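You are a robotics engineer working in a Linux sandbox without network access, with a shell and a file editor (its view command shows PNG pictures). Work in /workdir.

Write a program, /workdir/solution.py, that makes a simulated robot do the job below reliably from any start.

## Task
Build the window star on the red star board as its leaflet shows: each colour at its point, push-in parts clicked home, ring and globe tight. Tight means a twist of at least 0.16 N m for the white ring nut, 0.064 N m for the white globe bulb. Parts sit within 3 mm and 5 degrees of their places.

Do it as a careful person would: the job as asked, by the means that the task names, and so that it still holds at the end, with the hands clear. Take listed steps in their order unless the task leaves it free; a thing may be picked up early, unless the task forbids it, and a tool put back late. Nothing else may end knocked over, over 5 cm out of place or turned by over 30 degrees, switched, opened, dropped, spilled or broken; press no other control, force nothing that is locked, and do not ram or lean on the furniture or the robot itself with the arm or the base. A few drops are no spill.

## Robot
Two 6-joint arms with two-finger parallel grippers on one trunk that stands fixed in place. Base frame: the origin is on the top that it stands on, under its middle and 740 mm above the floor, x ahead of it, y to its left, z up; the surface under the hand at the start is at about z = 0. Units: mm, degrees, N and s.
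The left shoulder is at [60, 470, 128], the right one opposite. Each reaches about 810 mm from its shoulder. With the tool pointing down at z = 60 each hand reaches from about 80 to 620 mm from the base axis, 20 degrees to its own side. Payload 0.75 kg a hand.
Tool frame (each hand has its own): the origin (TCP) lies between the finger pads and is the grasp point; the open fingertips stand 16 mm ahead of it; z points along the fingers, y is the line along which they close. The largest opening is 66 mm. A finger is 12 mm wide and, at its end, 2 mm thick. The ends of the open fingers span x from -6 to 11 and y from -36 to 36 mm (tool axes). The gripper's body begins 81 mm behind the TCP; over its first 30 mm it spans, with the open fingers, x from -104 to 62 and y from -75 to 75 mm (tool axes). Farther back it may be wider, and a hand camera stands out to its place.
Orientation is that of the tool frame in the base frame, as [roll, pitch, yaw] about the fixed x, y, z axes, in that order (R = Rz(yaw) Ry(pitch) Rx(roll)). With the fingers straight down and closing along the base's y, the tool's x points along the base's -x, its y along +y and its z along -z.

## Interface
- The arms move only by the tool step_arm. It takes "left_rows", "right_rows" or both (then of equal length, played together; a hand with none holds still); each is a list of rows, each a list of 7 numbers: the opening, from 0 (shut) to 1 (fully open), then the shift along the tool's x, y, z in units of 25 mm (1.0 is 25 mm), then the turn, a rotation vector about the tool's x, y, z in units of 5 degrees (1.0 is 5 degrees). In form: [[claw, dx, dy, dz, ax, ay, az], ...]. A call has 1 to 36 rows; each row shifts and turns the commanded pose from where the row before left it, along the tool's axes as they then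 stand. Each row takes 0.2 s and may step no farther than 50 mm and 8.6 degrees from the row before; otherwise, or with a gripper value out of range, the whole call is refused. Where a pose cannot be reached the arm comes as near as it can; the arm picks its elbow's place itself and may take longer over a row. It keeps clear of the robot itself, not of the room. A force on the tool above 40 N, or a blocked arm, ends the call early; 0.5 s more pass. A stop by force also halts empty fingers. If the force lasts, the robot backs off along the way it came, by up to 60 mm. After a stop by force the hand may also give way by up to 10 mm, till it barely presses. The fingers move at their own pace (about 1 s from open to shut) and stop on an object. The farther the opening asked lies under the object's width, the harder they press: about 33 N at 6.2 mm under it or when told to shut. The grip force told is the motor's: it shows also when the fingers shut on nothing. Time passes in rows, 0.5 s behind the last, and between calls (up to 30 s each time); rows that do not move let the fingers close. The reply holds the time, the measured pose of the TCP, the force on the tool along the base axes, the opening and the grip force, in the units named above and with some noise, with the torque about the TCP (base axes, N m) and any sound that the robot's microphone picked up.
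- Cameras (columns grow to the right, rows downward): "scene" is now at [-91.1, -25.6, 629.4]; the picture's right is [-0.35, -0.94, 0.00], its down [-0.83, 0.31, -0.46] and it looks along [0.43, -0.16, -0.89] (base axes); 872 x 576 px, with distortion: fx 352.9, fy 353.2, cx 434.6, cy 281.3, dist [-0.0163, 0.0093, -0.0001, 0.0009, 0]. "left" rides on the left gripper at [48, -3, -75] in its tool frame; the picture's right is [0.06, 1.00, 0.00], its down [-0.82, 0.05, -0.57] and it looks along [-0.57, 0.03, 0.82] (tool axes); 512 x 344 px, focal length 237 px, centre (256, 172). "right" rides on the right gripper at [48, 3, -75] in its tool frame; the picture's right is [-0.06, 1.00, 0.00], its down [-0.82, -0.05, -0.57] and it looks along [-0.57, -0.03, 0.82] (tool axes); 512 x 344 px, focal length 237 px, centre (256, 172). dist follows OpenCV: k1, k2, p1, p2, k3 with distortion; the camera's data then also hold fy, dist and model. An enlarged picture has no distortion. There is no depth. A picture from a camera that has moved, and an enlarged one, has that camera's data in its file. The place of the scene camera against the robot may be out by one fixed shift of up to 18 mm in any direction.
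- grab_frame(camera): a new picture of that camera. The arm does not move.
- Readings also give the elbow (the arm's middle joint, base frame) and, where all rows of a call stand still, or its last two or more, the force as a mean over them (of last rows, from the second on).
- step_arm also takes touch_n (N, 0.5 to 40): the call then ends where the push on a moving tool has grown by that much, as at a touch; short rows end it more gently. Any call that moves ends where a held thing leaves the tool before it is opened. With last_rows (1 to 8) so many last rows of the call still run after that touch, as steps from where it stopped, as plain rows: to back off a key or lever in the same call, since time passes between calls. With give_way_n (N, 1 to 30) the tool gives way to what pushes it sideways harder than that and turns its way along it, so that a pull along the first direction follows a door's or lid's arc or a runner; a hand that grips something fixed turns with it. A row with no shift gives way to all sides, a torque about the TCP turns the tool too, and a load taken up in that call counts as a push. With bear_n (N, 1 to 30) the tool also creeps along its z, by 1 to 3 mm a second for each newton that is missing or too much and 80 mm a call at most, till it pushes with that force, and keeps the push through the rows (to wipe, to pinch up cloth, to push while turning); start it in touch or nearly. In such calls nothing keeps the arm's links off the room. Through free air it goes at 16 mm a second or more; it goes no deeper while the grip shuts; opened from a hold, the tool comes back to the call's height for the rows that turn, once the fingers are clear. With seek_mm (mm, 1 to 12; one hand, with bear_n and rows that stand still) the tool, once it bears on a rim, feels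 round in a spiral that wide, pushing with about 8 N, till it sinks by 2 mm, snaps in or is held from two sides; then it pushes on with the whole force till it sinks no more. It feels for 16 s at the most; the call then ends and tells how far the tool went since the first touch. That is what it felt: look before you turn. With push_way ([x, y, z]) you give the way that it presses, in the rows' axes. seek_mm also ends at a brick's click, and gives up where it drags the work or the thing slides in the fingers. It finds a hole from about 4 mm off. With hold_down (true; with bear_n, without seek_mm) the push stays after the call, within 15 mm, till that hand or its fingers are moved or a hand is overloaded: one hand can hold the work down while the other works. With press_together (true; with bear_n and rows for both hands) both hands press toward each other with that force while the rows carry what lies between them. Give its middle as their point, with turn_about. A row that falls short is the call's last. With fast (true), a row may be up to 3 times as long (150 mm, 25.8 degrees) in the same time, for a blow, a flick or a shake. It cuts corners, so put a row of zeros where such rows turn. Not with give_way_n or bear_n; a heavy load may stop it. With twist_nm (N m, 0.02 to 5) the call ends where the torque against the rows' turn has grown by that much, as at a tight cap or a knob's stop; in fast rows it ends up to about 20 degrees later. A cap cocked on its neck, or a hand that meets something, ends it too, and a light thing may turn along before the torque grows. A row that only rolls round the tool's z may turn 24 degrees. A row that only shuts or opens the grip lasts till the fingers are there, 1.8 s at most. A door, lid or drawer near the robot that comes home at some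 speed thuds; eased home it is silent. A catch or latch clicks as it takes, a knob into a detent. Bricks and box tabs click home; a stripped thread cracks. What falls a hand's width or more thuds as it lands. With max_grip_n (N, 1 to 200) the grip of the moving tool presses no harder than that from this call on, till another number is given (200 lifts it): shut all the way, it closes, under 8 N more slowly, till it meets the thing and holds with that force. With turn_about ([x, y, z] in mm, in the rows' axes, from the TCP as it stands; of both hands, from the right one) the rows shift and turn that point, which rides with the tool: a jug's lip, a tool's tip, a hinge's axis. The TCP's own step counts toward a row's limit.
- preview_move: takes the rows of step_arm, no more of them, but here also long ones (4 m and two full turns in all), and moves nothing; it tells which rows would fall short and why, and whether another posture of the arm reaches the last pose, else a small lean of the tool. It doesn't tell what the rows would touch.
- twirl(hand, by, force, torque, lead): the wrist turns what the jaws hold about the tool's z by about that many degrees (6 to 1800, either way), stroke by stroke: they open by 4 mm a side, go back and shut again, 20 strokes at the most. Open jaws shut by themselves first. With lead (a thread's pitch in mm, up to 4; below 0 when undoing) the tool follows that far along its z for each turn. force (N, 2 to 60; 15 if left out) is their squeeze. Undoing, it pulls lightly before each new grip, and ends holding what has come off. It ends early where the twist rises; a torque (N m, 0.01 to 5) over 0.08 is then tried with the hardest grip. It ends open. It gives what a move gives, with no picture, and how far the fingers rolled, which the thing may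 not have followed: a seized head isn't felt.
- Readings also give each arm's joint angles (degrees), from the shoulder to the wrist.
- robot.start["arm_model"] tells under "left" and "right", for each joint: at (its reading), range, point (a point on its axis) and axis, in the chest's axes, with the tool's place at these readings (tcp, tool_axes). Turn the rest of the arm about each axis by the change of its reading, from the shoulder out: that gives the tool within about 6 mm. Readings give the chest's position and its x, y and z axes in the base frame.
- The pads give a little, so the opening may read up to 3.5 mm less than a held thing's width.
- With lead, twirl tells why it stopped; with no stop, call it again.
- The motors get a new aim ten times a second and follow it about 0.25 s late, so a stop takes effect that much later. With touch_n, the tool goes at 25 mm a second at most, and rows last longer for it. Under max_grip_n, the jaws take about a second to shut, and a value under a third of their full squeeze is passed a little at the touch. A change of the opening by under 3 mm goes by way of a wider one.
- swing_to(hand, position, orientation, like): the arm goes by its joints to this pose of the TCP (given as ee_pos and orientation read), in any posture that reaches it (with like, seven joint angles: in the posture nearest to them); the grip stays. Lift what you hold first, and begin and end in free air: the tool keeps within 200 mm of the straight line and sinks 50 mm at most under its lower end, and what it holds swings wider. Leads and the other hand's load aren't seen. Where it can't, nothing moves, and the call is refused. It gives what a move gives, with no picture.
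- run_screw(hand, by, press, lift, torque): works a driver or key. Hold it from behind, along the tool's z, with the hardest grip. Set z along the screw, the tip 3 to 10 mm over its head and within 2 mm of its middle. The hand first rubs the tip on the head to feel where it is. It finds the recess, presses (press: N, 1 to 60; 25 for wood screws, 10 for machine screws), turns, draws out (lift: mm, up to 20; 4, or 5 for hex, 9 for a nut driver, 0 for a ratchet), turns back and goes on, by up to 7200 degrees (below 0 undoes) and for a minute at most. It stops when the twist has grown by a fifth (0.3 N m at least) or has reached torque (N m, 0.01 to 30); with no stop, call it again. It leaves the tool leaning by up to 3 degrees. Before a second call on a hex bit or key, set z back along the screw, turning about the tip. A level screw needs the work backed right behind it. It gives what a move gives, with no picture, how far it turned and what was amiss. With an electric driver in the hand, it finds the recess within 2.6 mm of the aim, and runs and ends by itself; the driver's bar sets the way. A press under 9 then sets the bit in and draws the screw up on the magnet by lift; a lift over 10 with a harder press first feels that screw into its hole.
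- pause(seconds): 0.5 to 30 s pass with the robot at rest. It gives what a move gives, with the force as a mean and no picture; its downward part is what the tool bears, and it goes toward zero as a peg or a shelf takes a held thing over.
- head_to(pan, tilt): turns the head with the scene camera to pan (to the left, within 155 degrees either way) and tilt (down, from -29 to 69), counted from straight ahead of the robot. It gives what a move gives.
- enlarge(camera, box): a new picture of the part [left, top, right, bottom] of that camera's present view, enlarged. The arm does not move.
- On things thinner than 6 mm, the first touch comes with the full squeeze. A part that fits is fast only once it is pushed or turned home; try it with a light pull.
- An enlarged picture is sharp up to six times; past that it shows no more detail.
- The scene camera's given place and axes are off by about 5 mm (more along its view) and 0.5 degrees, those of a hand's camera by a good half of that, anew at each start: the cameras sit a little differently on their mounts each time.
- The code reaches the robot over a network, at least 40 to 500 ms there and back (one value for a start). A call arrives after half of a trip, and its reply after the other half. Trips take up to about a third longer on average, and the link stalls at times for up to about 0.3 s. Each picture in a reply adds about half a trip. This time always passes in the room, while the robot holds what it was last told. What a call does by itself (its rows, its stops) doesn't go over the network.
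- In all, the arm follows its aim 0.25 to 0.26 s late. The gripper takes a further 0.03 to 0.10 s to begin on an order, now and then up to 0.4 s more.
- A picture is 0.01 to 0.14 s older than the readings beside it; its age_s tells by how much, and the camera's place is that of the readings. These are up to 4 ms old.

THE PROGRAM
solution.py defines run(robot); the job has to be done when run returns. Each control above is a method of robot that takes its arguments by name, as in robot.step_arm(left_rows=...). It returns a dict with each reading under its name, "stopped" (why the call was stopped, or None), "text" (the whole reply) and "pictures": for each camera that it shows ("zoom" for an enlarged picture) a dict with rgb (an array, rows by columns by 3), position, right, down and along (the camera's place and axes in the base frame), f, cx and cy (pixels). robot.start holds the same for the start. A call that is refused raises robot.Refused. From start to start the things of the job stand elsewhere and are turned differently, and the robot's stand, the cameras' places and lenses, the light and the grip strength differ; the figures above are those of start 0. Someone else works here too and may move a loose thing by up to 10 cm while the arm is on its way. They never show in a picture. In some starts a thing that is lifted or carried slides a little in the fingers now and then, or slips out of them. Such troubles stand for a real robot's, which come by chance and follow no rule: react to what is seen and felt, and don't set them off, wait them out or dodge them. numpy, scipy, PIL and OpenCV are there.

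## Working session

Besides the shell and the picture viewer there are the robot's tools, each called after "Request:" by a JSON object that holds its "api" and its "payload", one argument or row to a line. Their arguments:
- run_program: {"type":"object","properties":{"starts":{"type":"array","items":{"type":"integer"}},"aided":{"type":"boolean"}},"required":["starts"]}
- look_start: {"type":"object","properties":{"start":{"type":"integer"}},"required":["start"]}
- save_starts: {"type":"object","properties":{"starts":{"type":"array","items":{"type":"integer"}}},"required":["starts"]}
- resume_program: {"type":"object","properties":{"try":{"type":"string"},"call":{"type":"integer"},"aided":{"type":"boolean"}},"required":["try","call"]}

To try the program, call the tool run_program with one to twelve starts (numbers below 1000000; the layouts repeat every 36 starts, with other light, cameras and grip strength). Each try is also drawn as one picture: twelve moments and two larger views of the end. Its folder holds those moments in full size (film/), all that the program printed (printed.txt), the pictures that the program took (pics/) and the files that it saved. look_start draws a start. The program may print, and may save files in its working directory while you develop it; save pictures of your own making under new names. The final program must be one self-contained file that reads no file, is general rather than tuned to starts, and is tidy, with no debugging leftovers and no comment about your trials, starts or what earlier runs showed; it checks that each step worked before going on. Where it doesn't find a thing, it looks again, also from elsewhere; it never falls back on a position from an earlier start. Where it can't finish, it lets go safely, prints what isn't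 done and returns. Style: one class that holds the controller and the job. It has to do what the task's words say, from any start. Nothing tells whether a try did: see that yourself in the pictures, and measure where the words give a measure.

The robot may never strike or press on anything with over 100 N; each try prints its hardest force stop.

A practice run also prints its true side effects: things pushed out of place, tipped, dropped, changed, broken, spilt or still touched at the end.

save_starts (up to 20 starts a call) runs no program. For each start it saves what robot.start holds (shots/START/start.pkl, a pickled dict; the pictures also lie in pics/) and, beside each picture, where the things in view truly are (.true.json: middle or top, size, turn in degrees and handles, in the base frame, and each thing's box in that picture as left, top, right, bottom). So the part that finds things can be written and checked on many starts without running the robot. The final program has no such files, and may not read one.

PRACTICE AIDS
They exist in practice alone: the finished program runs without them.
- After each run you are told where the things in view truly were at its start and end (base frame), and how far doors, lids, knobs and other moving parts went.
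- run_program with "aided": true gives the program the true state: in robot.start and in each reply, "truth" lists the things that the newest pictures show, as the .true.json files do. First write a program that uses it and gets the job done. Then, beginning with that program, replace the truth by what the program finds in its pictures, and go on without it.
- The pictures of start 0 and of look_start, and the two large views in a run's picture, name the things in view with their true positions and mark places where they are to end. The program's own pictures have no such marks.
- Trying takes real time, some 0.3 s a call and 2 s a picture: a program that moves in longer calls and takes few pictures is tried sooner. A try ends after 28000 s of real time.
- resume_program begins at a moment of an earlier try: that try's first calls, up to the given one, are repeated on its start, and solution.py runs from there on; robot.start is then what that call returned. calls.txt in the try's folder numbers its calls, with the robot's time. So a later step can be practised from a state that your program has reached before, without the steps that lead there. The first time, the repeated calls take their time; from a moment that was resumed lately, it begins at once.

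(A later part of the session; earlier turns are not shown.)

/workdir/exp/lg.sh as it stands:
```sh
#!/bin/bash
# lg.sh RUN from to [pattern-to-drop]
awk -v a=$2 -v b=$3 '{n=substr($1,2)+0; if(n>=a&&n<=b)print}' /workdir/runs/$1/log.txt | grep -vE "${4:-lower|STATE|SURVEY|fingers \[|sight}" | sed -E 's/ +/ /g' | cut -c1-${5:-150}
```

Request:
{"api": "run_program", "payload": {
  "starts": [0,3,4,5,6,9,11,12,14,15,16,17],
  "aided": true
}}

```text
start 0: the program ran to its end; ended at 1318 s after 879 calls; force stops 0; side effects: none; picture: runs/024_start0/film.png
truly, at the start (base frame, mm): gold star middle [404.0, 210.0, 19.0], turned -90.0 degrees; silver reflector cup middle [231.0, -189.0, 15.0], turned -25.0 degrees; silver reflector cup middle [390.0, -572.0, 7.0], turned -136.0 degrees; silver reflector cup middle [280.0, -388.0, 18.0], turned 171.0 degrees; silver reflector cup middle [440.0, -501.0, 18.0], turned 31.0 degrees; silver reflector cup middle [405.0, -255.0, 18.0], turned -90.0 degrees; glass fuse middle [229.0, -128.0, 3.0], turned 103.0 degrees; white lamp holder middle [269.0, -330.0, 36.0], turned -119.0 degrees; white ring nut middle [356.0, -464.0, 17.0], turned -138.0 degrees; white globe bulb middle [313.0, -259.0, 41.0], turned -29.0 degrees; green lamp sleeve middle [194.0, -370.0, 20.0], turned -174.0 degrees; yellow push-in bulb middle [206.0, -521.0, 27.0], turned -13.0 degrees; green lamp sleeve middle [467.0, -284.0, 31.0], turned 113.0 degrees; red push-in bulb middle [514.0, -562.0, 27.0], turned 42.0 degrees; green lamp sleeve middle [298.0, -517.0, 31.0], turned 31.0 degrees; blue push-in bulb middle [384.0, -403.0, 38.0], turned 119.0 degrees
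truly, at the end (base frame, mm): gold star middle [377.0, -97.0, 45.0], turned -163.0 degrees; silver reflector cup middle [394.0, -154.0, 48.0], turned 90.0 degrees; silver reflector cup middle [314.0, -126.0, 48.0], turned -146.0 degrees; silver reflector cup middle [396.0, -17.0, 48.0], turned -143.0 degrees; silver reflector cup middle [316.0, -42.0, 48.0], turned 164.0 degrees; silver reflector cup middle [445.0, -86.0, 48.0], turned -126.0 degrees; white lamp holder middle [373.0, -85.0, 48.0], turned -109.0 degrees; white ring nut middle [373.0, -85.0, 59.0], turned -147.0 degrees; white globe bulb middle [373.0, -85.0, 87.0], turned 115.0 degrees; green lamp sleeve middle [315.0, -42.0, 43.0], turned -151.0 degrees; yellow push-in bulb middle [445.0, -86.0, 78.0], turned -108.0 degrees; green lamp sleeve middle [445.0, -86.0, 43.0], turned -42.0 degrees; red push-in bulb middle [396.0, -17.0, 78.0], turned 137.0 degrees; green lamp sleeve middle [314.0, -126.0, 43.0], turned 86.0 degrees; blue push-in bulb middle [315.0, -42.0, 78.0], turned 168.0 degrees; green lamp sleeve middle [394.0, -154.0, 43.0], turned -178.0 degrees

start 3: the program ran to its end; ended at 1077 s after 811 calls; force stops 0; side effects: none; picture: runs/024_start3/film.png
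truly, at the start (base frame, mm): gold star middle [404.0, 210.0, 19.0], turned -90.0 degrees; silver reflector cup middle [230.0, -522.0, 14.0], turned -166.0 degrees; silver reflector cup middle [211.0, -191.0, 7.0], turned 142.0 degrees; silver reflector cup middle [309.0, -526.0, 18.0], turned 26.0 degrees; silver reflector cup middle [209.0, -322.0, 7.0], turned -77.0 degrees; silver reflector cup middle [299.0, -430.0, 18.0], turned 8.0 degrees; glass fuse middle [213.0, 25.0, 3.0], turned 44.0 degrees; white lamp holder middle [335.0, -365.0, 36.0], turned -29.0 degrees; white ring nut middle [109.0, -298.0, 6.0], turned 102.0 degrees; white globe bulb middle [508.0, -422.0, 41.0], turned 75.0 degrees; green lamp sleeve middle [393.0, -332.0, 31.0], turned 118.0 degrees; yellow push-in bulb middle [268.0, -374.0, 38.0], turned -119.0 degrees; green lamp sleeve middle [327.0, -289.0, 31.0], turned -173.0 degrees; red push-in bulb middle [495.0, -512.0, 38.0], turned -153.0 degrees; green lamp sleeve middle [217.0, -252.0, 20.0], turned -58.0 degrees; blue push-in bulb middle [430.0, -241.0, 38.0], turned 79.0 degrees
truly, at the end (base frame, mm): gold star middle [376.0, -95.0, 45.0], turned -164.0 degrees; silver reflector cup middle [394.0, -153.0, 48.0], turned 135.0 degrees; silver reflector cup middle [445.0, -86.0, 48.0], turned -63.0 degrees; silver reflector cup middle [314.0, -125.0, 48.0], turned 73.0 degrees; silver reflector cup middle [397.0, -17.0, 48.0], turned 140.0 degrees; silver reflector cup middle [316.0, -41.0, 48.0], turned 163.0 degrees; white lamp holder middle [373.0, -85.0, 48.0], turned -9.0 degrees; white ring nut middle [373.0, -85.0, 59.0], turned -39.0 degrees; white globe bulb middle [373.0, -85.0, 87.0], turned -57.0 degrees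; green lamp sleeve middle [314.0, -126.0, 43.0], turned 155.0 degrees; yellow push-in bulb middle [445.0, -86.0, 78.0], turned -105.0 degrees; green lamp sleeve middle [445.0, -86.0, 43.0], turned -177.0 degrees; red push-in bulb middle [396.0, -17.0, 78.0], turned -177.0 degrees; green lamp sleeve middle [316.0, -41.0, 43.0], turned -59.0 degrees; blue push-in bulb middle [316.0, -42.0, 78.0], turned 114.0 degrees; green lamp sleeve middle [396.0, -17.0, 43.0], turned 134.0 degrees

start 4: the program ran to its end; ended at 1235 s after 920 calls; force stops 0; side effects: none; picture: runs/024_start4/film.png
truly, at the start (base frame, mm): gold star middle [404.0, 210.0, 19.0], turned -90.0 degrees; silver reflector cup middle [388.0, -246.0, 18.0], turned 37.0 degrees; silver reflector cup middle [416.0, -320.0, 18.0], turned 177.0 degrees; silver reflector cup middle [198.0, -412.0, 7.0], turned 61.0 degrees; silver reflector cup middle [326.0, -406.0, 18.0], turned -25.0 degrees; silver reflector cup middle [245.0, -263.0, 18.0], turned 123.0 degrees; glass fuse middle [197.0, 5.0, 3.0], turned 2.0 degrees; white lamp holder middle [386.0, -422.0, 36.0], turned -4.0 degrees; white ring nut middle [322.0, -565.0, 6.0], turned 148.0 degrees; white globe bulb middle [321.0, -488.0, 41.0], turned -3.0 degrees; green lamp sleeve middle [199.0, -118.0, 20.0], turned 114.0 degrees; yellow push-in bulb middle [469.0, -406.0, 38.0], turned -32.0 degrees; green lamp sleeve middle [190.0, -237.0, 20.0], turned 54.0 degrees; red push-in bulb middle [489.0, -261.0, 40.0], turned -90.0 degrees; green lamp sleeve middle [325.0, -250.0, 31.0], turned -135.0 degrees; blue push-in bulb middle [478.0, -533.0, 38.0], turned 38.0 degrees
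truly, at the end (base frame, mm): gold star middle [376.0, -95.0, 45.0], turned -163.0 degrees; silver reflector cup middle [445.0, -86.0, 48.0], turned 4.0 degrees; silver reflector cup middle [316.0, -41.0, 48.0], turned -63.0 degrees; silver reflector cup middle [394.0, -153.0, 48.0], turned 144.0 degrees; silver reflector cup middle [314.0, -126.0, 48.0], turned -36.0 degrees; silver reflector cup middle [397.0, -17.0, 48.0], turned 157.0 degrees; white lamp holder middle [373.0, -85.0, 48.0], turned 27.0 degrees; white ring nut middle [373.0, -85.0, 59.0], turned 104.0 degrees; white globe bulb middle [373.0, -85.0, 87.0], turned -136.0 degrees; green lamp sleeve middle [397.0, -17.0, 43.0], turned 99.0 degrees; yellow push-in bulb middle [445.0, -86.0, 78.0], turned 13.0 degrees; green lamp sleeve middle [316.0, -42.0, 43.0], turned 41.0 degrees; red push-in bulb middle [397.0, -17.0, 78.0], turned -125.0 degrees; green lamp sleeve middle [445.0, -86.0, 43.0], turned -146.0 degrees; blue push-in bulb middle [316.0, -42.0, 78.0], turned 94.0 degrees; green lamp sleeve middle [314.0, -126.0, 43.0], turned 12.0 degrees

start 5: the program ran to its end; ended at 1218 s after 868 calls; force stops 0; side effects: none; picture: runs/024_start5/film.png
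truly, at the start (base frame, mm): gold star middle [368.0, 248.0, 19.0], turned -90.0 degrees; silver reflector cup middle [247.0, -555.0, 7.0], turned -1.0 degrees; silver reflector cup middle [287.0, -469.0, 18.0], turned 52.0 degrees; silver reflector cup middle [335.0, -543.0, 14.0], turned -104.0 degrees; silver reflector cup middle [184.0, -408.0, 7.0], turned -61.0 degrees; silver reflector cup middle [202.0, -314.0, 7.0], turned 78.0 degrees; glass fuse middle [513.0, 99.0, 14.0], turned 75.0 degrees; white lamp holder middle [376.0, -322.0, 36.0], turned 44.0 degrees; white ring nut middle [327.0, -397.0, 17.0], turned -76.0 degrees; white globe bulb middle [356.0, -251.0, 41.0], turned 40.0 degrees; green lamp sleeve middle [283.0, -307.0, 31.0], turned 101.0 degrees; yellow push-in bulb middle [401.0, -545.0, 27.0], turned -74.0 degrees; green lamp sleeve middle [456.0, -274.0, 31.0], turned -102.0 degrees; red push-in bulb middle [187.0, -189.0, 27.0], turned 67.0 degrees; green lamp sleeve middle [202.0, -139.0, 20.0], turned -17.0 degrees; blue push-in bulb middle [532.0, -447.0, 22.0], turned 72.0 degrees
truly, at the end (base frame, mm): gold star middle [364.0, -78.0, 45.0], turned 52.0 degrees; silver reflector cup middle [316.0, -41.0, 48.0], turned 96.0 degrees; silver reflector cup middle [397.0, -17.0, 48.0], turned 159.0 degrees; silver reflector cup middle [315.0, -126.0, 48.0], turned -154.0 degrees; silver reflector cup middle [394.0, -154.0, 48.0], turned 22.0 degrees; silver reflector cup middle [445.0, -86.0, 48.0], turned -149.0 degrees; white lamp holder middle [373.0, -85.0, 48.0], turned 4.0 degrees; white ring nut middle [373.0, -85.0, 59.0], turned -85.0 degrees; white globe bulb middle [373.0, -85.0, 87.0], turned -142.0 degrees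; green lamp sleeve middle [314.0, -127.0, 43.0], turned 126.0 degrees; yellow push-in bulb middle [445.0, -86.0, 78.0], turned -16.0 degrees; green lamp sleeve middle [445.0, -86.0, 43.0], turned -90.0 degrees; red push-in bulb middle [396.0, -17.0, 78.0], turned 56.0 degrees; green lamp sleeve middle [396.0, -17.0, 43.0], turned -29.0 degrees; blue push-in bulb middle [315.0, -42.0, 78.0], turned -2.0 degrees; green lamp sleeve middle [394.0, -154.0, 43.0], turned 139.0 degrees

start 6: the program ran to its end; ended at 1149 s after 884 calls; force stops 0; side effects: none; picture: runs/024_start6/film.png
truly, at the start (base frame, mm): gold star middle [404.0, 210.0, 19.0], turned -90.0 degrees; silver reflector cup middle [418.0, -408.0, 18.0], turned -169.0 degrees; silver reflector cup middle [384.0, -322.0, 18.0], turned -66.0 degrees; silver reflector cup middle [175.0, -366.0, 7.0], turned 122.0 degrees; silver reflector cup middle [283.0, -489.0, 18.0], turned -117.0 degrees; silver reflector cup middle [204.0, -167.0, 7.0], turned -125.0 degrees; glass fuse middle [217.0, -1.0, 3.0], turned 57.0 degrees; white lamp holder middle [365.0, -602.0, 17.0], turned -174.0 degrees; white ring nut middle [424.0, -254.0, 17.0], turned 100.0 degrees; white globe bulb middle [216.0, -292.0, 30.0], turned -143.0 degrees; green lamp sleeve middle [188.0, -426.0, 20.0], turned 31.0 degrees; yellow push-in bulb middle [505.0, -565.0, 27.0], turned 125.0 degrees; green lamp sleeve middle [379.0, -461.0, 31.0], turned 53.0 degrees; red push-in bulb middle [439.0, -351.0, 20.0], turned -136.0 degrees; green lamp sleeve middle [341.0, -246.0, 31.0], turned 172.0 degrees; blue push-in bulb middle [251.0, -367.0, 38.0], turned 173.0 degrees
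truly, at the end (base frame, mm): gold star middle [377.0, -96.0, 45.0], turned -163.0 degrees; silver reflector cup middle [316.0, -42.0, 48.0], turned -61.0 degrees; silver reflector cup middle [445.0, -87.0, 48.0], turned -90.0 degrees; silver reflector cup middle [395.0, -154.0, 48.0], turned 157.0 degrees; silver reflector cup middle [314.0, -126.0, 48.0], turned -80.0 degrees; silver reflector cup middle [397.0, -17.0, 48.0], turned -113.0 degrees; white lamp holder middle [373.0, -85.0, 48.0], turned 50.0 degrees; white ring nut middle [373.0, -85.0, 59.0], turned 104.0 degrees; white globe bulb middle [373.0, -85.0, 87.0], turned -179.0 degrees; green lamp sleeve middle [314.0, -126.0, 43.0], turned 41.0 degrees; yellow push-in bulb middle [445.0, -86.0, 78.0], turned -152.0 degrees; green lamp sleeve middle [316.0, -42.0, 43.0], turned 112.0 degrees; red push-in bulb middle [396.0, -17.0, 78.0], turned 42.0 degrees; green lamp sleeve middle [445.0, -86.0, 43.0], turned 174.0 degrees; blue push-in bulb middle [316.0, -42.0, 78.0], turned -153.0 degrees; green lamp sleeve middle [396.0, -17.0, 43.0], turned 75.0 degrees

start 9: the program ran to its end; ended at 1194 s after 829 calls; force stops 0; side effects: none; picture: runs/024_start9/film.png
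truly, at the start (base frame, mm): gold star middle [330.0, 211.0, 19.0], turned 96.0 degrees; silver reflector cup middle [203.0, -136.0, 7.0], turned -125.0 degrees; silver reflector cup middle [196.0, -454.0, 7.0], turned -32.0 degrees; silver reflector cup middle [317.0, -424.0, 18.0], turned 87.0 degrees; silver reflector cup middle [217.0, -328.0, 7.0], turned 122.0 degrees; silver reflector cup middle [177.0, -208.0, 7.0], turned 59.0 degrees; glass fuse middle [178.0, -58.0, 3.0], turned 154.0 degrees; white lamp holder middle [339.0, -567.0, 25.0], turned 46.0 degrees; white ring nut middle [405.0, -327.0, 17.0], turned -90.0 degrees; white globe bulb middle [282.0, -250.0, 41.0], turned -88.0 degrees; green lamp sleeve middle [239.0, -390.0, 31.0], turned 31.0 degrees; yellow push-in bulb middle [450.0, -560.0, 27.0], turned 33.0 degrees; green lamp sleeve middle [218.0, -273.0, 20.0], turned -30.0 degrees; red push-in bulb middle [445.0, -521.0, 38.0], turned -15.0 degrees; green lamp sleeve middle [457.0, -391.0, 31.0], turned -107.0 degrees; blue push-in bulb middle [532.0, -412.0, 22.0], turned -87.0 degrees
truly, at the end (base frame, mm): gold star middle [385.0, -86.0, 45.0], turned -92.0 degrees; silver reflector cup middle [446.0, -86.0, 48.0], turned -16.0 degrees; silver reflector cup middle [394.0, -154.0, 48.0], turned 64.0 degrees; silver reflector cup middle [315.0, -126.0, 48.0], turned 109.0 degrees; silver reflector cup middle [316.0, -42.0, 48.0], turned -108.0 degrees; silver reflector cup middle [397.0, -17.0, 48.0], turned -120.0 degrees; white lamp holder middle [373.0, -85.0, 48.0], turned 29.0 degrees; white ring nut middle [373.0, -85.0, 59.0], turned -109.0 degrees; white globe bulb middle [373.0, -85.0, 87.0], turned 140.0 degrees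; green lamp sleeve middle [315.0, -42.0, 43.0], turned 60.0 degrees; yellow push-in bulb middle [445.0, -86.0, 78.0], turned 115.0 degrees; green lamp sleeve middle [445.0, -86.0, 43.0], turned -41.0 degrees; red push-in bulb middle [396.0, -17.0, 78.0], turned 45.0 degrees; green lamp sleeve middle [396.0, -17.0, 43.0], turned -68.0 degrees; blue push-in bulb middle [315.0, -42.0, 78.0], turned -115.0 degrees; green lamp sleeve middle [314.0, -126.0, 43.0], turned -17.0 degrees

start 11: the program ran to its end; ended at 1541 s after 956 calls; force stops 0; side effects: none; picture: runs/024_start11/film.png
truly, at the start (base frame, mm): gold star middle [404.0, 210.0, 19.0], turned -90.0 degrees; silver reflector cup middle [195.0, -291.0, 7.0], turned 54.0 degrees; silver reflector cup middle [354.0, -292.0, 18.0], turned -84.0 degrees; silver reflector cup middle [282.0, -324.0, 18.0], turned 128.0 degrees; silver reflector cup middle [335.0, -469.0, 18.0], turned -90.0 degrees; silver reflector cup middle [326.0, -238.0, 18.0], turned 11.0 degrees; glass fuse middle [222.0, -39.0, 3.0], turned 121.0 degrees; white lamp holder middle [260.0, -500.0, 36.0], turned 95.0 degrees; white ring nut middle [439.0, -429.0, 17.0], turned -18.0 degrees; white globe bulb middle [354.0, -620.0, 30.0], turned 105.0 degrees; green lamp sleeve middle [221.0, -159.0, 20.0], turned -29.0 degrees; yellow push-in bulb middle [390.0, -367.0, 38.0], turned -33.0 degrees; green lamp sleeve middle [182.0, -96.0, 20.0], turned 64.0 degrees; red push-in bulb middle [452.0, -350.0, 38.0], turned -81.0 degrees; green lamp sleeve middle [208.0, -375.0, 20.0], turned 8.0 degrees; blue push-in bulb middle [217.0, -234.0, 27.0], turned 86.0 degrees
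truly, at the end (base frame, mm): gold star middle [386.0, -85.0, 45.0], turned -91.0 degrees; silver reflector cup middle [317.0, -42.0, 48.0], turned 148.0 degrees; silver reflector cup middle [397.0, -17.0, 48.0], turned -36.0 degrees; silver reflector cup middle [315.0, -126.0, 48.0], turned 128.0 degrees; silver reflector cup middle [395.0, -153.0, 48.0], turned 18.0 degrees; silver reflector cup middle [446.0, -86.0, 48.0], turned 143.0 degrees; white lamp holder middle [373.0, -85.0, 48.0], turned 151.0 degrees; white ring nut middle [373.0, -85.0, 59.0], turned -3.0 degrees; white globe bulb middle [373.0, -85.0, 87.0], turned 45.0 degrees; green lamp sleeve middle [445.0, -86.0, 43.0], turned -54.0 degrees; yellow push-in bulb middle [445.0, -86.0, 78.0], turned -9.0 degrees; green lamp sleeve middle [397.0, -17.0, 43.0], turned 22.0 degrees; red push-in bulb middle [397.0, -17.0, 78.0], turned -46.0 degrees; green lamp sleeve middle [316.0, -41.0, 43.0], turned 43.0 degrees; blue push-in bulb middle [316.0, -41.0, 78.0], turned 97.0 degrees; green lamp sleeve middle [314.0, -126.0, 43.0], turned 122.0 degrees

start 12: the program ran to its end; ended at 1181 s after 854 calls; force stops 0; side effects: none; picture: runs/024_start12/film.png
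truly, at the start (base frame, mm): gold star middle [401.0, 236.0, 19.0], turned -90.0 degrees; silver reflector cup middle [227.0, -523.0, 13.0], turned 22.0 degrees; silver reflector cup middle [322.0, -509.0, 18.0], turned -67.0 degrees; silver reflector cup middle [177.0, -307.0, 7.0], turned 10.0 degrees; silver reflector cup middle [208.0, -446.0, 7.0], turned -118.0 degrees; silver reflector cup middle [450.0, -253.0, 18.0], turned -108.0 degrees; glass fuse middle [244.0, 148.0, 14.0], turned -46.0 degrees; white lamp holder middle [216.0, -368.0, 25.0], turned -116.0 degrees; white ring nut middle [379.0, -407.0, 17.0], turned -5.0 degrees; white globe bulb middle [363.0, -326.0, 41.0], turned 5.0 degrees; green lamp sleeve middle [184.0, 41.0, 20.0], turned -3.0 degrees; yellow push-in bulb middle [233.0, -204.0, 18.0], turned 153.0 degrees; green lamp sleeve middle [337.0, -255.0, 31.0], turned 9.0 degrees; red push-in bulb middle [427.0, -341.0, 38.0], turned -100.0 degrees; green lamp sleeve middle [184.0, -132.0, 20.0], turned -16.0 degrees; blue push-in bulb middle [456.0, -481.0, 38.0], turned -97.0 degrees
truly, at the end (base frame, mm): gold star middle [377.0, -73.0, 45.0], turned -19.0 degrees; silver reflector cup middle [314.0, -126.0, 48.0], turned -129.0 degrees; silver reflector cup middle [316.0, -42.0, 48.0], turned 87.0 degrees; silver reflector cup middle [397.0, -17.0, 48.0], turned -74.0 degrees; silver reflector cup middle [394.0, -153.0, 48.0], turned -23.0 degrees; silver reflector cup middle [445.0, -86.0, 48.0], turned -133.0 degrees; white lamp holder middle [373.0, -85.0, 48.0], turned -109.0 degrees; white ring nut middle [373.0, -85.0, 59.0], turned 127.0 degrees; white globe bulb middle [373.0, -85.0, 87.0], turned 157.0 degrees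; green lamp sleeve middle [396.0, -17.0, 43.0], turned -27.0 degrees; yellow push-in bulb middle [445.0, -86.0, 78.0], turned -114.0 degrees; green lamp sleeve middle [445.0, -86.0, 43.0], turned 20.0 degrees; red push-in bulb middle [396.0, -17.0, 78.0], turned -6.0 degrees; green lamp sleeve middle [315.0, -42.0, 43.0], turned -29.0 degrees; blue push-in bulb middle [315.0, -42.0, 78.0], turned -38.0 degrees; green lamp sleeve middle [394.0, -154.0, 43.0], turned -102.0 degrees

start 14: the program ran to its end; ended at 1214 s after 837 calls; force stops 0; side effects: none; picture: runs/024_start14/film.png
truly, at the start (base frame, mm): gold star middle [404.0, 210.0, 19.0], turned -90.0 degrees; silver reflector cup middle [347.0, -550.0, 12.0], turned -61.0 degrees; silver reflector cup middle [318.0, -416.0, 18.0], turned 86.0 degrees; silver reflector cup middle [275.0, -361.0, 18.0], turned -89.0 degrees; silver reflector cup middle [216.0, -339.0, 7.0], turned 25.0 degrees; silver reflector cup middle [375.0, -246.0, 18.0], turned 24.0 degrees; glass fuse middle [189.0, 71.0, 3.0], turned 40.0 degrees; white lamp holder middle [195.0, -437.0, 25.0], turned -31.0 degrees; white ring nut middle [251.0, -546.0, 13.0], turned -35.0 degrees; white globe bulb middle [446.0, -318.0, 41.0], turned 66.0 degrees; green lamp sleeve middle [217.0, -161.0, 20.0], turned -69.0 degrees; yellow push-in bulb middle [509.0, -247.0, 38.0], turned 64.0 degrees; green lamp sleeve middle [175.0, -289.0, 20.0], turned -74.0 degrees; red push-in bulb middle [212.0, -262.0, 27.0], turned -172.0 degrees; green lamp sleeve middle [213.0, -27.0, 20.0], turned -40.0 degrees; blue push-in bulb middle [194.0, -204.0, 27.0], turned 69.0 degrees
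truly, at the end (base frame, mm): gold star middle [375.0, -95.0, 45.0], turned -163.0 degrees; silver reflector cup middle [395.0, -154.0, 48.0], turned -47.0 degrees; silver reflector cup middle [314.0, -126.0, 48.0], turned 108.0 degrees; silver reflector cup middle [397.0, -17.0, 48.0], turned -68.0 degrees; silver reflector cup middle [316.0, -41.0, 48.0], turned 145.0 degrees; silver reflector cup middle [445.0, -85.0, 48.0], turned -11.0 degrees; white lamp holder middle [373.0, -85.0, 48.0], turned -85.0 degrees; white ring nut middle [373.0, -85.0, 59.0], turned -27.0 degrees; white globe bulb middle [373.0, -85.0, 87.0], turned -54.0 degrees; green lamp sleeve middle [315.0, -42.0, 43.0], turned -71.0 degrees; yellow push-in bulb middle [445.0, -86.0, 78.0], turned 84.0 degrees; green lamp sleeve middle [314.0, -126.0, 43.0], turned -75.0 degrees; red push-in bulb middle [396.0, -17.0, 78.0], turned -172.0 degrees; green lamp sleeve middle [396.0, -17.0, 43.0], turned -64.0 degrees; blue push-in bulb middle [315.0, -42.0, 78.0], turned 67.0 degrees; green lamp sleeve middle [394.0, -154.0, 43.0], turned 119.0 degrees

start 15: the program ran to its end; ended at 1309 s after 859 calls; force stops 0; side effects: none; picture: runs/024_start15/film.png
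truly, at the start (base frame, mm): gold star middle [404.0, 210.0, 19.0], turned -90.0 degrees; silver reflector cup middle [309.0, -263.0, 18.0], turned 19.0 degrees; silver reflector cup middle [217.0, -519.0, 7.0], turned -140.0 degrees; silver reflector cup middle [206.0, -171.0, 7.0], turned -22.0 degrees; silver reflector cup middle [244.0, -436.0, 18.0], turned 136.0 degrees; silver reflector cup middle [322.0, -325.0, 18.0], turned -147.0 degrees; glass fuse middle [240.0, 145.0, 14.0], turned -143.0 degrees; white lamp holder middle [424.0, -415.0, 36.0], turned 158.0 degrees; white ring nut middle [395.0, -287.0, 17.0], turned -12.0 degrees; white globe bulb middle [347.0, -563.0, 30.0], turned -64.0 degrees; green lamp sleeve middle [191.0, -358.0, 20.0], turned 21.0 degrees; yellow push-in bulb middle [343.0, -428.0, 38.0], turned 135.0 degrees; green lamp sleeve middle [252.0, -246.0, 31.0], turned -78.0 degrees; red push-in bulb middle [454.0, -283.0, 38.0], turned 28.0 degrees; green lamp sleeve middle [181.0, -408.0, 20.0], turned 45.0 degrees; blue push-in bulb middle [230.0, -364.0, 27.0], turned -159.0 degrees
truly, at the end (base frame, mm): gold star middle [378.0, -75.0, 45.0], turned -19.0 degrees; silver reflector cup middle [446.0, -86.0, 48.0], turned 150.0 degrees; silver reflector cup middle [395.0, -154.0, 48.0], turned -34.0 degrees; silver reflector cup middle [397.0, -16.0, 48.0], turned 1.0 degrees; silver reflector cup middle [314.0, -127.0, 48.0], turned 158.0 degrees; silver reflector cup middle [316.0, -42.0, 48.0], turned -28.0 degrees; white lamp holder middle [373.0, -85.0, 48.0], turned -115.0 degrees; white ring nut middle [373.0, -85.0, 59.0], turned -8.0 degrees; white globe bulb middle [373.0, -85.0, 87.0], turned -69.0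 degrees; green lamp sleeve middle [316.0, -42.0, 43.0], turned 80.0 degrees; yellow push-in bulb middle [445.0, -86.0, 78.0], turned 172.0 degrees; green lamp sleeve middle [445.0, -86.0, 43.0], turned -91.0 degrees; red push-in bulb middle [396.0, -17.0, 78.0], turned 51.0 degrees; green lamp sleeve middle [395.0, -154.0, 43.0], turned 116.0 degrees; blue push-in bulb middle [316.0, -42.0, 78.0], turned -123.0 degrees; green lamp sleeve middle [396.0, -17.0, 43.0], turned -158.0 degrees

start 16: the program ran to its end; ended at 969 s after 774 calls; force stops 0; side effects: none; picture: runs/024_start16/film.png
truly, at the start (base frame, mm): gold star middle [371.0, 189.0, 19.0], turned 0.0 degrees; silver reflector cup middle [404.0, -244.0, 18.0], turned -111.0 degrees; silver reflector cup middle [403.0, -308.0, 18.0], turned 52.0 degrees; silver reflector cup middle [253.0, -510.0, 18.0], turned -1.0 degrees; silver reflector cup middle [337.0, -256.0, 18.0], turned 124.0 degrees; silver reflector cup middle [386.0, -555.0, 7.0], turned 162.0 degrees; glass fuse middle [194.0, 13.0, 3.0], turned 62.0 degrees; white lamp holder middle [311.0, -525.0, 36.0], turned -17.0 degrees; white ring nut middle [151.0, -128.0, 6.0], turned -144.0 degrees; white globe bulb middle [196.0, -494.0, 30.0], turned 164.0 degrees; green lamp sleeve middle [197.0, -294.0, 20.0], turned -128.0 degrees; yellow push-in bulb middle [362.0, -364.0, 38.0], turned 153.0 degrees; green lamp sleeve middle [462.0, -325.0, 31.0], turned -134.0 degrees; red push-in bulb middle [469.0, -373.0, 38.0], turned 168.0 degrees; green lamp sleeve middle [452.0, -419.0, 31.0], turned 20.0 degrees; blue push-in bulb middle [467.0, -511.0, 38.0], turned 11.0 degrees
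truly, at the end (base frame, mm): gold star middle [377.0, -97.0, 45.0], turned -163.0 degrees; silver reflector cup middle [445.0, -87.0, 48.0], turned -146.0 degrees; silver reflector cup middle [316.0, -42.0, 48.0], turned 164.0 degrees; silver reflector cup middle [314.0, -126.0, 48.0], turned 46.0 degrees; silver reflector cup middle [397.0, -17.0, 48.0], turned 159.0 degrees; silver reflector cup middle [394.0, -154.0, 48.0], turned -163.0 degrees; white lamp holder middle [373.0, -85.0, 48.0], turned 50.0 degrees; white ring nut middle [373.0, -85.0, 59.0], turned 171.0 degrees; white globe bulb middle [373.0, -85.0, 87.0], turned -161.0 degrees; green lamp sleeve middle [396.0, -17.0, 43.0], turned -155.0 degrees; yellow push-in bulb middle [445.0, -86.0, 78.0], turned 175.0 degrees; green lamp sleeve middle [445.0, -86.0, 43.0], turned -65.0 degrees; red push-in bulb middle [396.0, -17.0, 78.0], turned -132.0 degrees; green lamp sleeve middle [315.0, -42.0, 43.0], turned 19.0 degrees; blue push-in bulb middle [315.0, -42.0, 78.0], turned 70.0 degrees; green lamp sleeve middle [314.0, -126.0, 43.0], turned -64.0 degrees

start 17: the program ran to its end; ended at 1065 s after 835 calls; force stops 0; side effects: none; picture: runs/024_start17/film.png
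truly, at the start (base frame, mm): gold star middle [404.0, 210.0, 19.0], turned -90.0 degrees; silver reflector cup middle [324.0, -283.0, 18.0], turned -173.0 degrees; silver reflector cup middle [449.0, -575.0, 7.0], turned -85.0 degrees; silver reflector cup middle [268.0, -425.0, 18.0], turned -83.0 degrees; silver reflector cup middle [387.0, -575.0, 7.0], turned 83.0 degrees; silver reflector cup middle [447.0, -263.0, 18.0], turned -148.0 degrees; glass fuse middle [186.0, -52.0, 3.0], turned -54.0 degrees; white lamp holder middle [213.0, -162.0, 25.0], turned 9.0 degrees; white ring nut middle [431.0, -352.0, 17.0], turned 5.0 degrees; white globe bulb middle [222.0, -529.0, 30.0], turned -160.0 degrees; green lamp sleeve middle [224.0, 49.0, 20.0], turned -93.0 degrees; yellow push-in bulb middle [395.0, -507.0, 38.0], turned -99.0 degrees; green lamp sleeve middle [199.0, -396.0, 20.0], turned -179.0 degrees; red push-in bulb middle [187.0, -296.0, 27.0], turned 145.0 degrees; green lamp sleeve middle [251.0, -326.0, 31.0], turned -5.0 degrees; blue push-in bulb middle [398.0, -416.0, 38.0], turned -7.0 degrees
truly, at the end (base frame, mm): gold star middle [376.0, -96.0, 45.0], turned -163.0 degrees; silver reflector cup middle [396.0, -17.0, 48.0], turned -139.0 degrees; silver reflector cup middle [315.0, -126.0, 48.0], turned -108.0 degrees; silver reflector cup middle [316.0, -41.0, 48.0], turned 48.0 degrees; silver reflector cup middle [395.0, -153.0, 48.0], turned 118.0 degrees; silver reflector cup middle [445.0, -86.0, 48.0], turned -172.0 degrees; white lamp holder middle [373.0, -84.0, 48.0], turned -8.0 degrees; white ring nut middle [373.0, -84.0, 59.0], turned -6.0 degrees; white globe bulb middle [373.0, -84.0, 87.0], turned -148.0 degrees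; green lamp sleeve middle [445.0, -85.0, 43.0], turned -130.0 degrees; yellow push-in bulb middle [445.0, -85.0, 78.0], turned -98.0 degrees; green lamp sleeve middle [395.0, -153.0, 43.0], turned -169.0 degrees; red push-in bulb middle [396.0, -16.0, 78.0], turned 109.0 degrees; green lamp sleeve middle [396.0, -16.0, 43.0], turned -5.0 degrees; blue push-in bulb middle [315.0, -42.0, 78.0], turned 41.0 degrees; green lamp sleeve middle [315.0, -42.0, 43.0], turned 168.0 degrees
```

```bash
cd /workdir && cp -r src src_024 && python exp/sumlog.py 024 0 3 4 5 6 9 11 12 14 15 16 17; grep -h END runs/024_start*/log.txt; grep -c "HELD UP" runs/024_start*/log.txt | tr '\n' ' '; grep WEDGED runs/024_start*/log.txt | head
```

```text
0: @12 fuse(14 t90/12/0 >) T:atthepart @31 fuse(19 t90/0/0 >) T:tothepart @49 fuse(17 t90/12/0 >) @78 fuse(0 t90/0/0) p2! | @642 red(3 t0/25/25) p2! <pop@685> again:red <snap@700> <pop@702> again:red <snap@714> | END 1318s
3: END 1077s
4: @242 sleeve(15 t0/25/25 >) @264 sleeve(0 t0/0/0) p1! | @689 blue(1 t0/15/15) p1! <pop@716> again:blue <snap@728> | @756 purple(1 t0/15/15) p4 p3 again:purple again:purple <snap@844> | END 1235s
5: @13 fuse(13 t90/24/0 >) @47 fuse(0 t90/0/0) p0! | @645 blue(19 t76/18/4 >) @671 blue(9 t86/31/55) p1! | @762 globe(3 t0/25/25) p9 p0 | END 1218s
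6: @63 holder(22 t98/12/12 >) @85 holder(13 t98/36/62) p1! | @255 sleeve(17 t96/14/14 >) @278 sleeve(11 t96/34/62) p1! | END 1149s
9: @626 blue(16 t74/16/4 >) @648 blue(8 t86/31/55) p2! | END 1194s
11: @122 sleeve(1 t0/15/15) T:whereitwas @133 sleeve(1 t0/15/15) p1! | @233 sleeve(12 t0/35/35) p11 p11 p11 p0! | @315 star(8 t0/25/25) T:dropped @345 star(8 t0/25/25) p25 p2 | @837 globe(13 t180/35/15 >) @860 globe(5 t70/35/35) T:whereitwas @877 globe(3 t61/36/25) p-0 | END 1541s
12: @255 star(8 t0/25/25) p24 p25 p1 | END 1181s
14: END 1214s
15: END 1309s
16: END 969s
17: @115 sleeve(1 t0/15/15) T:whereitwas @126 sleeve(1 t0/15/15) p1! | @742 globe(3 t0/25/25) p6 p0 | END 1065s
[879 1318s] END {} {'snap': 14, 'pop': 2}
[956 1541s] END {} {'snap': 12}
[854 1181s] END {} {'snap': 12}
[837 1214s] END {} {'snap': 12}
[859 1309s] END {} {'snap': 12}
[774 969s] END {} {'snap': 12}
[835 1065s] END {} {'snap': 12}
[811 1077s] END {} {'snap': 12}
[920 1235s] END {} {'snap': 13, 'pop': 1}
[868 1218s] END {} {'snap': 12}
[884 1149s] END {} {'snap': 12}
[829 1194s] END {} {'snap': 12}
runs/024_start0/log.txt:2 runs/024_start11/log.txt:0 runs/024_start12/log.txt:0 runs/024_start14/log.txt:0 runs/024_start15/log.txt:0 runs/024_start16/log.txt:0 runs/024_start17/log.txt:0 runs/024_start3/log.txt:0 runs/024_start4/log.txt:0 runs/024_start5/log.txt:0 runs/024_start6/log.txt:0 runs/024_start9/log.txt:0 
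```

View /workdir/runs/024_start15/film.png

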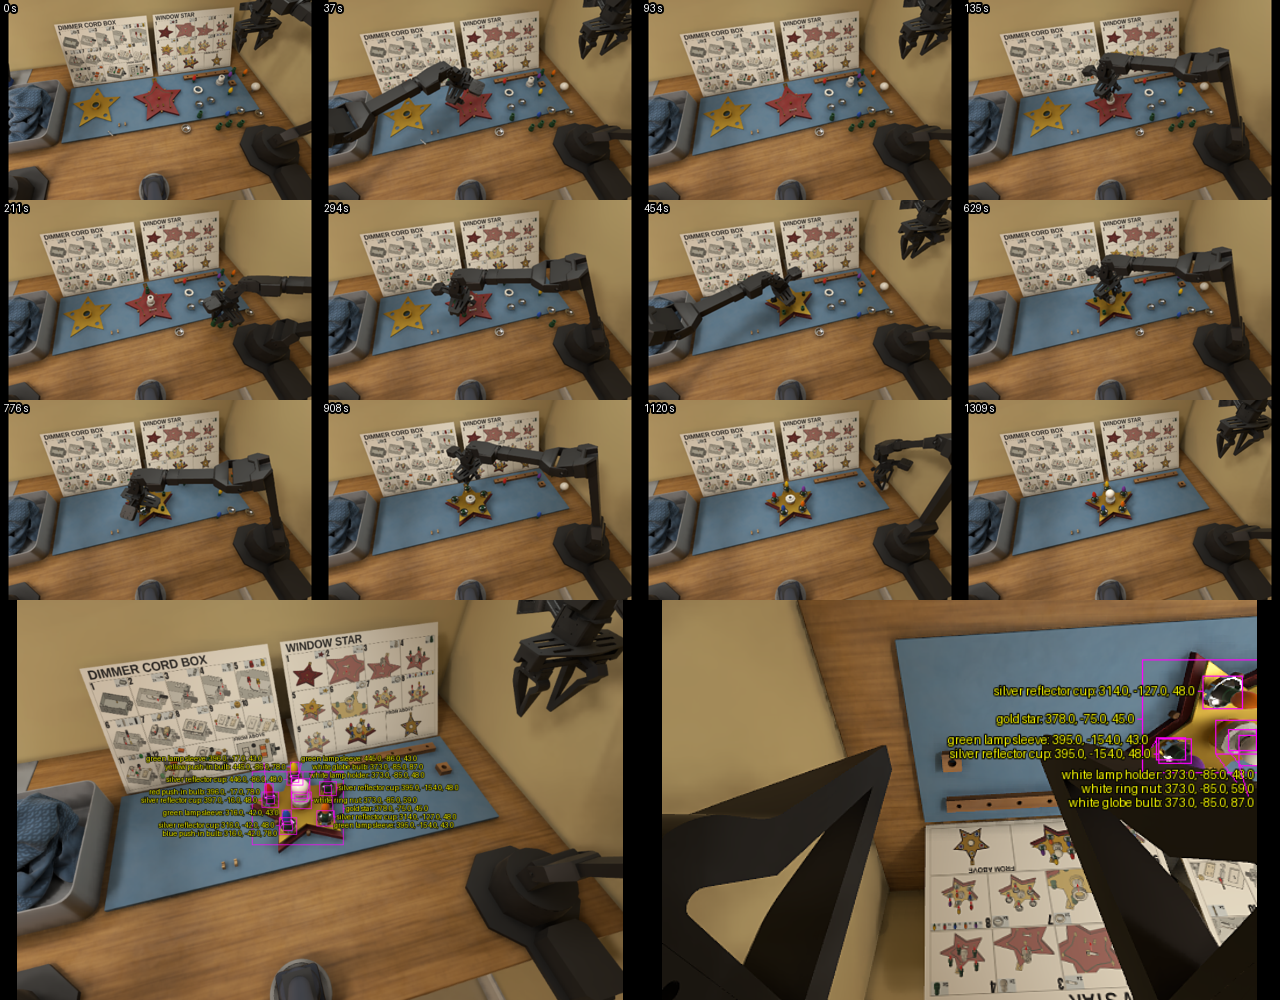

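```bash
cd /workdir && for s in 0 3 4 5 6 9 11 12 14 15 16 17; do echo "== $s"; grep -E "tighten|stroke True" runs/024_start$s/log.txt | sed -E 's/ +/ /g' | cut -c1-170; done
```

```text
== 0
[429 676s] stroke True 1096.8 42.9 [-0.12 0.34 1.29] T [372, -85, 59] 0 -135
[438 689s] tighten [0.12 0.13 0.12 0.24 0.28 0.34 0.33 0.41]
[869 1302s] stroke True 902.84 37.8 [ 0.31 0.53 -1.42] T [374, -85, 87] 0 117
[873 1308s] tighten [0.08 0.17 0.66]
== 3
[373 498s] stroke True 1110.22 42.8 [-0.15 -0.07 -4.92] T [373, -85, 59] 0 -27
[382 510s] tighten [0.07 0.14 0.16 0.13 0.25 0.3 0.37 0.41]
[801 1062s] stroke True 899.28 38.0 [-0.14 -0.74 -2.5 ] T [373, -85, 87] 0 -55
[805 1068s] tighten [0.07 0.25 0.85]
== 4
[441 616s] stroke True 1115.64 42.9 [-1.41 -0.38 -2.02] T [373, -85, 59] 0 119
[452 632s] tighten [0.07 0.03 0.05 0.11 0.16 0.19 0.24 0.26 0.34 0.41]
[910 1219s] stroke True 901.77 38.7 [-0.41 0.64 -1.91] T [373, -85, 87] 0 -133
[914 1225s] tighten [0.05 0.25 0.59]
== 5
[399 556s] stroke True 1101.62 43.0 [-0.96 -0.71 -0.22] T [373, -85, 59] 0 -75
[408 570s] tighten [0.11 0.14 0.12 0.17 0.27 0.37 0.28 0.43]
[858 1200s] stroke True 930.18 38.2 [ 0.57 0.45 -2.8 ] T [373, -85, 87] 0 -138
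[862 1206s] tighten [0.02 0.05 0.34]
== 6
[455 612s] stroke True 1089.19 42.8 [-1.31 -0.58 -2.73] T [374, -85, 59] 0 112
[462 621s] tighten [0.19 0.19 0.25 0.24 0.34 0.42]
[877 1137s] stroke True 900.25 38.4 [-0.64 1.24 -2.62] T [373, -85, 87] 0 -177
[881 1142s] tighten [0.06 0.25 0.76]
== 9
[359 532s] stroke True 1088.79 42.8 [-1.77 -0.29 -4.95] T [373, -85, 59] 0 -93
[372 552s] tighten [0.04 0.04 0.08 0.12 0.1 0.15 0.23 0.28 0.29 0.33 0.27 0.38]
[820 1180s] stroke True 910.31 37.9 [-1.15 0.59 -6.4 ] T [373, -86, 87] 0 142
[823 1184s] tighten [0.21 0.37]
== 11
[508 803s] stroke True 1099.52 42.8 [-2.73 -1.11 -1.65] T [373, -85, 59] 0 12
[519 822s] tighten [0.07 0.09 0.08 0.11 0.11 0.18 0.23 0.33 0.38 0.44]
[942 1514s] stroke True 916.76 38.2 [ 1.39 1.47 -0.39] T [373, -85, 88] 0 55
[950 1528s] tighten [0.03 0.03 0.07 0.07 0.08 0.23 0.72]
== 12
[414 568s] stroke True 1097.5 43.0 [-1.07 -0.83 -7. ] T [373, -86, 59] 0 140
[431 593s] tighten [0.08 0.13 0.18 0.22 0.26 0.23 0.31 0.36 0.28 0.29 0.27 0.3 0.31 0.26 0.38 0.5 ]
[847 1167s] stroke True 931.99 38.4 [-1.42 -0.35 -0.33] T [373, -85, 87] 0 160
[851 1173s] tighten [0.08 0.07 0.53]
== 14
[390 577s] stroke True 1099.18 42.8 [-1.23 -0.09 -0.97] T [373, -86, 59] 0 -15
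[400 593s] tighten [0.1 0.1 0.15 0.19 0.22 0.25 0.32 0.35 0.42]
[828 1199s] stroke True 897.6 38.3 [ 0.13 -0.7 -2.18] T [373, -85, 87] 0 -53
[831 1204s] tighten [0.05 0.43]
== 15
[401 624s] stroke True 1084.06 43.7 [-1.35 -0.83 -0.87] T [373, -86, 59] 0 5
[411 639s] tighten [0.09 0.12 0.13 0.19 0.18 0.24 0.29 0.36 0.44]
[846 1285s] stroke True 916.43 38.7 [-1. -0.89 -0.68] T [373, -85, 87] 0 -60
[853 1296s] tighten [0.06 0.04 0.07 0.09 0.07 0.32]
== 16
[343 438s] stroke True 1081.06 43.0 [-1.78 -0.97 -2.07] T [373, -86, 59] 0 -177
[352 450s] tighten [0.06 0.1 0.15 0.18 0.2 0.27 0.31 0.41]
[764 955s] stroke True 906.03 37.9 [-0.92 0.29 -2.67] T [373, -85, 87] 0 -158
[768 960s] tighten [0.07 0.11 0.43]
== 17
[393 502s] stroke True 1104.76 43.0 [-0.93 -0.27 -1.42] T [373, -85, 59] 0 8
[404 518s] tighten [0.07 0.08 0.13 0.16 0.2 0.24 0.27 0.3 0.36 0.42]
[828 1054s] stroke True 899.44 38.2 [ 0.2 0. -3.29] T [373, -84, 87] 0 -145
[832 1059s] tighten [0.05 0.05 0.6 ]
```

```bash
cd /workdir && exp/lg.sh 024_start0 12 78 'STATE|SURVEY|fingers \[|sight' 150; exp/lg.sh 024_start0 642 720 'STATE|SURVEY|fingers \[|sight|lower' 150
```

```text
[12 5s] PLAN fuse right 14.15 [ 236.7 -130.92 3.22] tilts 90 12 0 open 39 rest [185.18 -87.93 3.2 ] merit 1.01 0
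[22 47s] look fuse [-0.75 -0.25 -1.01 -7.95 -1.33 7.35] 0.86 err [-0.3 -0.4 -0.8] tilt 98/0
[22 47s] PRINT glass fuse: no hand can get at the part.
[22 47s] TROUBLE fuse no hand can get at the part
[31 59s] PLAN fuse right 19.36 [ 236.73 -130.68 3.23] tilts 90 0 0 open 39 rest [185.18 -87.93 3.2 ] merit 1.0 0
[33 78s] look fuse [-0.35 -0.65 -0.52 -2.15 -0.46 3.89] 0.84 err [ 0.1 -0.6 -0.3] tilt 92/0
[36 82s] lower [ 0.19 0.51 -16.38] 0.39
[37 84s] lower [ 0.42 1.05 -14.66] 0.08
[38 85s] lower [ -0.14 -0.71 -12.74] -0.4
[39 86s] lower [ -0.2 -1.38 -11.57] 2.92
[40 87s] lower [ -0.15 -1.41 -11.69] 7.47
[40 87s] HELD UP [ -0.15 -1.41 -11.69] 7.47
[40 87s] PRINT glass fuse: the fingers do not get down to the part.
[40 87s] TROUBLE fuse the fingers do not get down to the part
[49 97s] PLAN fuse right 17.19 [ 236.75 -130.98 3.22] tilts 90 12 0 open 39 rest [185.18 -87.93 3.2 ] merit 0.91 0
[51 114s] look fuse [-0.92 0.5 -1.58 3.74 0.61 -1.54] 0.87 err [-0.4 0.3 -1.4] tilt 86/0
[54 119s] lower [ 0.31 0.27 -16.04] 0.03
[55 120s] lower [ 0.83 0.92 -13.81] 0.29
[56 121s] lower [ 0.44 -0.44 -13.03] 0.28
[57 122s] lower [ -2.28 -1.55 -12.57] 0.27
[58 124s] lower [-0.37 1.66 -9.12] -0.38
[59 125s] lower [ 1.24 0.39 -6.2 ] -0.3
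[60 126s] lower [ 0.95 -0.54 -4.91] -0.81
[61 127s] lower [ 0.52 -0.64 -4.91] 2.54
[62 128s] lower [ 0.73 -0.96 -4.52] 9.37
[62 128s] HELD UP [ 0.73 -0.96 -4.52] 9.37
[65 132s] grip 31.0 [ 1.18 0. 4.45 -0.14 0.35 0.47] err [-0.4 -1.7 -2.4] tilt 86/1
[69 143s] lower [-0.2 0.34 -4.09] -0.13
[70 144s] lower [ 0.3 0.35 -3.79] -0.76
[71 145s] lower [ 0.72 0.2 -1.89] -0.35
[72 146s] push 0.0 [-0.55 0.71 3.28] 0.66 T [177, -84, 8] 14 -87
[73 147s] push 0.0 [-0.21 0.63 1.08] -0.33 T [177, -84, 6] 14 -87
[74 148s] push 0.0 [-0.19 0.72 -0.62] 2.57 T [177, -84, 4] 14 -87
[75 149s] push 0.0 [-0.08 0.84 -0.71] 6.44 T [178, -84, 4] 14 -87
[78 153s] PLAN fuse right 0.33 [185.18 -87.93 3.2 ] tilts 90 0 0 open 22 rest None merit 1.0 0
[642 966s] PLAN red right 3.06 [ 527.08 -562.93 27. ] tilts 0 25 25 open 34 rest None merit 1.2 0
[644 971s] look red [-0.13 -0.57 0.53 0.12 -0.04 -0. ] 0.94 err [ 1.7 -1.4 0.5] tilt 0/0
[653 983s] grip 14.2 [-0.94 -0.01 -1.51 -0.14 0.32 -0.07] err [ 0.7 -2.4 0.5] tilt 0/0
[656 990s] held [-0.89 -0.18 -1.98 -0.11 -0. 0.05] 0.57 err [0.3 0.6 0.4] tilt 1/1
[656 990s] mouth [ 0.94 -0.4 -0.03] 0.65 54.27
[675 1015s] push 0.0 [-0.22 0.63 14.8 ] 0.62 T [396, -17, 92] 1 136
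[676 1016s] push 0.0 [-0.88 0.68 10.83] 1.0 T [395, -16, 88] 1 136
[677 1017s] push 0.0 [0.46 0.07 8.83] 0.86 T [397, -17, 86] 1 136
[678 1018s] push 0.0 [0.38 0. 6.42] 1.65 T [397, -17, 84] 1 136
[679 1019s] push 0.0 [ 0.52 -0.03 3.63] -0.5 T [397, -17, 81] 1 136
[680 1020s] push 0.0 [0.07 0.37 2.07] 2.09 T [396, -17, 79] 1 136
[681 1021s] push 0.0 [-0.06 0.22 1.86] 4.44 T [396, -17, 79] 1 136
[682 1022s] push 2.0 [0.14 0.33 1.76] 8.49 T [396, -17, 79] 1 136
[683 1023s] push 4.0 [0.14 0.32 1.65] 9.05 T [396, -17, 79] 1 136
[684 1024s] > step_arm {'heard': 'snap'} 
[684 1024s] push 6.0 [0.24 0.22 1.65] 12.31 T [396, -17, 79] 1 136
[684 1024s] PRESSED red 0 1.65 1
[685 1025s] > step_arm {'heard': 'pop'} 
[687 1028s] AGAIN red 1
[697 1042s] grip 14.1 [-1.1 -0.02 -2.23 -0.13 -0.1 0.01] err [ 0.5 0.4 -1. ] tilt 0/0
[698 1043s] push 0.0 [ 0.46 0.24 -0.49] 4.57 
[699 1044s] push 2.0 [ 0.46 0.24 -0.49] 7.04 
[700 1045s] > step_arm {'heard': 'snap'} 
[700 1045s] push 4.0 [ 0.46 0.44 -0.69] 5.31 
[702 1047s] > step_arm {'heard': 'pop'} 
[704 1050s] AGAIN red 1
[711 1058s] last [ 0.19 0.01 -0.75] -0.82
[713 1062s] grip 14.1 [-2.1 0.02 -1.45 0.09 -0.61 -0.25] err [ 0.5 0.4 -1. ] tilt 0/1
[714 1063s] > step_arm {'heard': 'snap'} 
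[714 1063s] push 0.0 [-0.08 0.54 -0.78] 1.26 
[717 1067s] PLAN blue right 0.93 [ 394.87 -404.78 38. ] tilts 0 15 15 open 34 rest None merit 1.21 0
[719 1072s] look blue [ 0. -0.28 0.27 -0.02 -0.12 0. ] 0.92 err [ 1.1 -0.7 0.3] tilt 0/0
```

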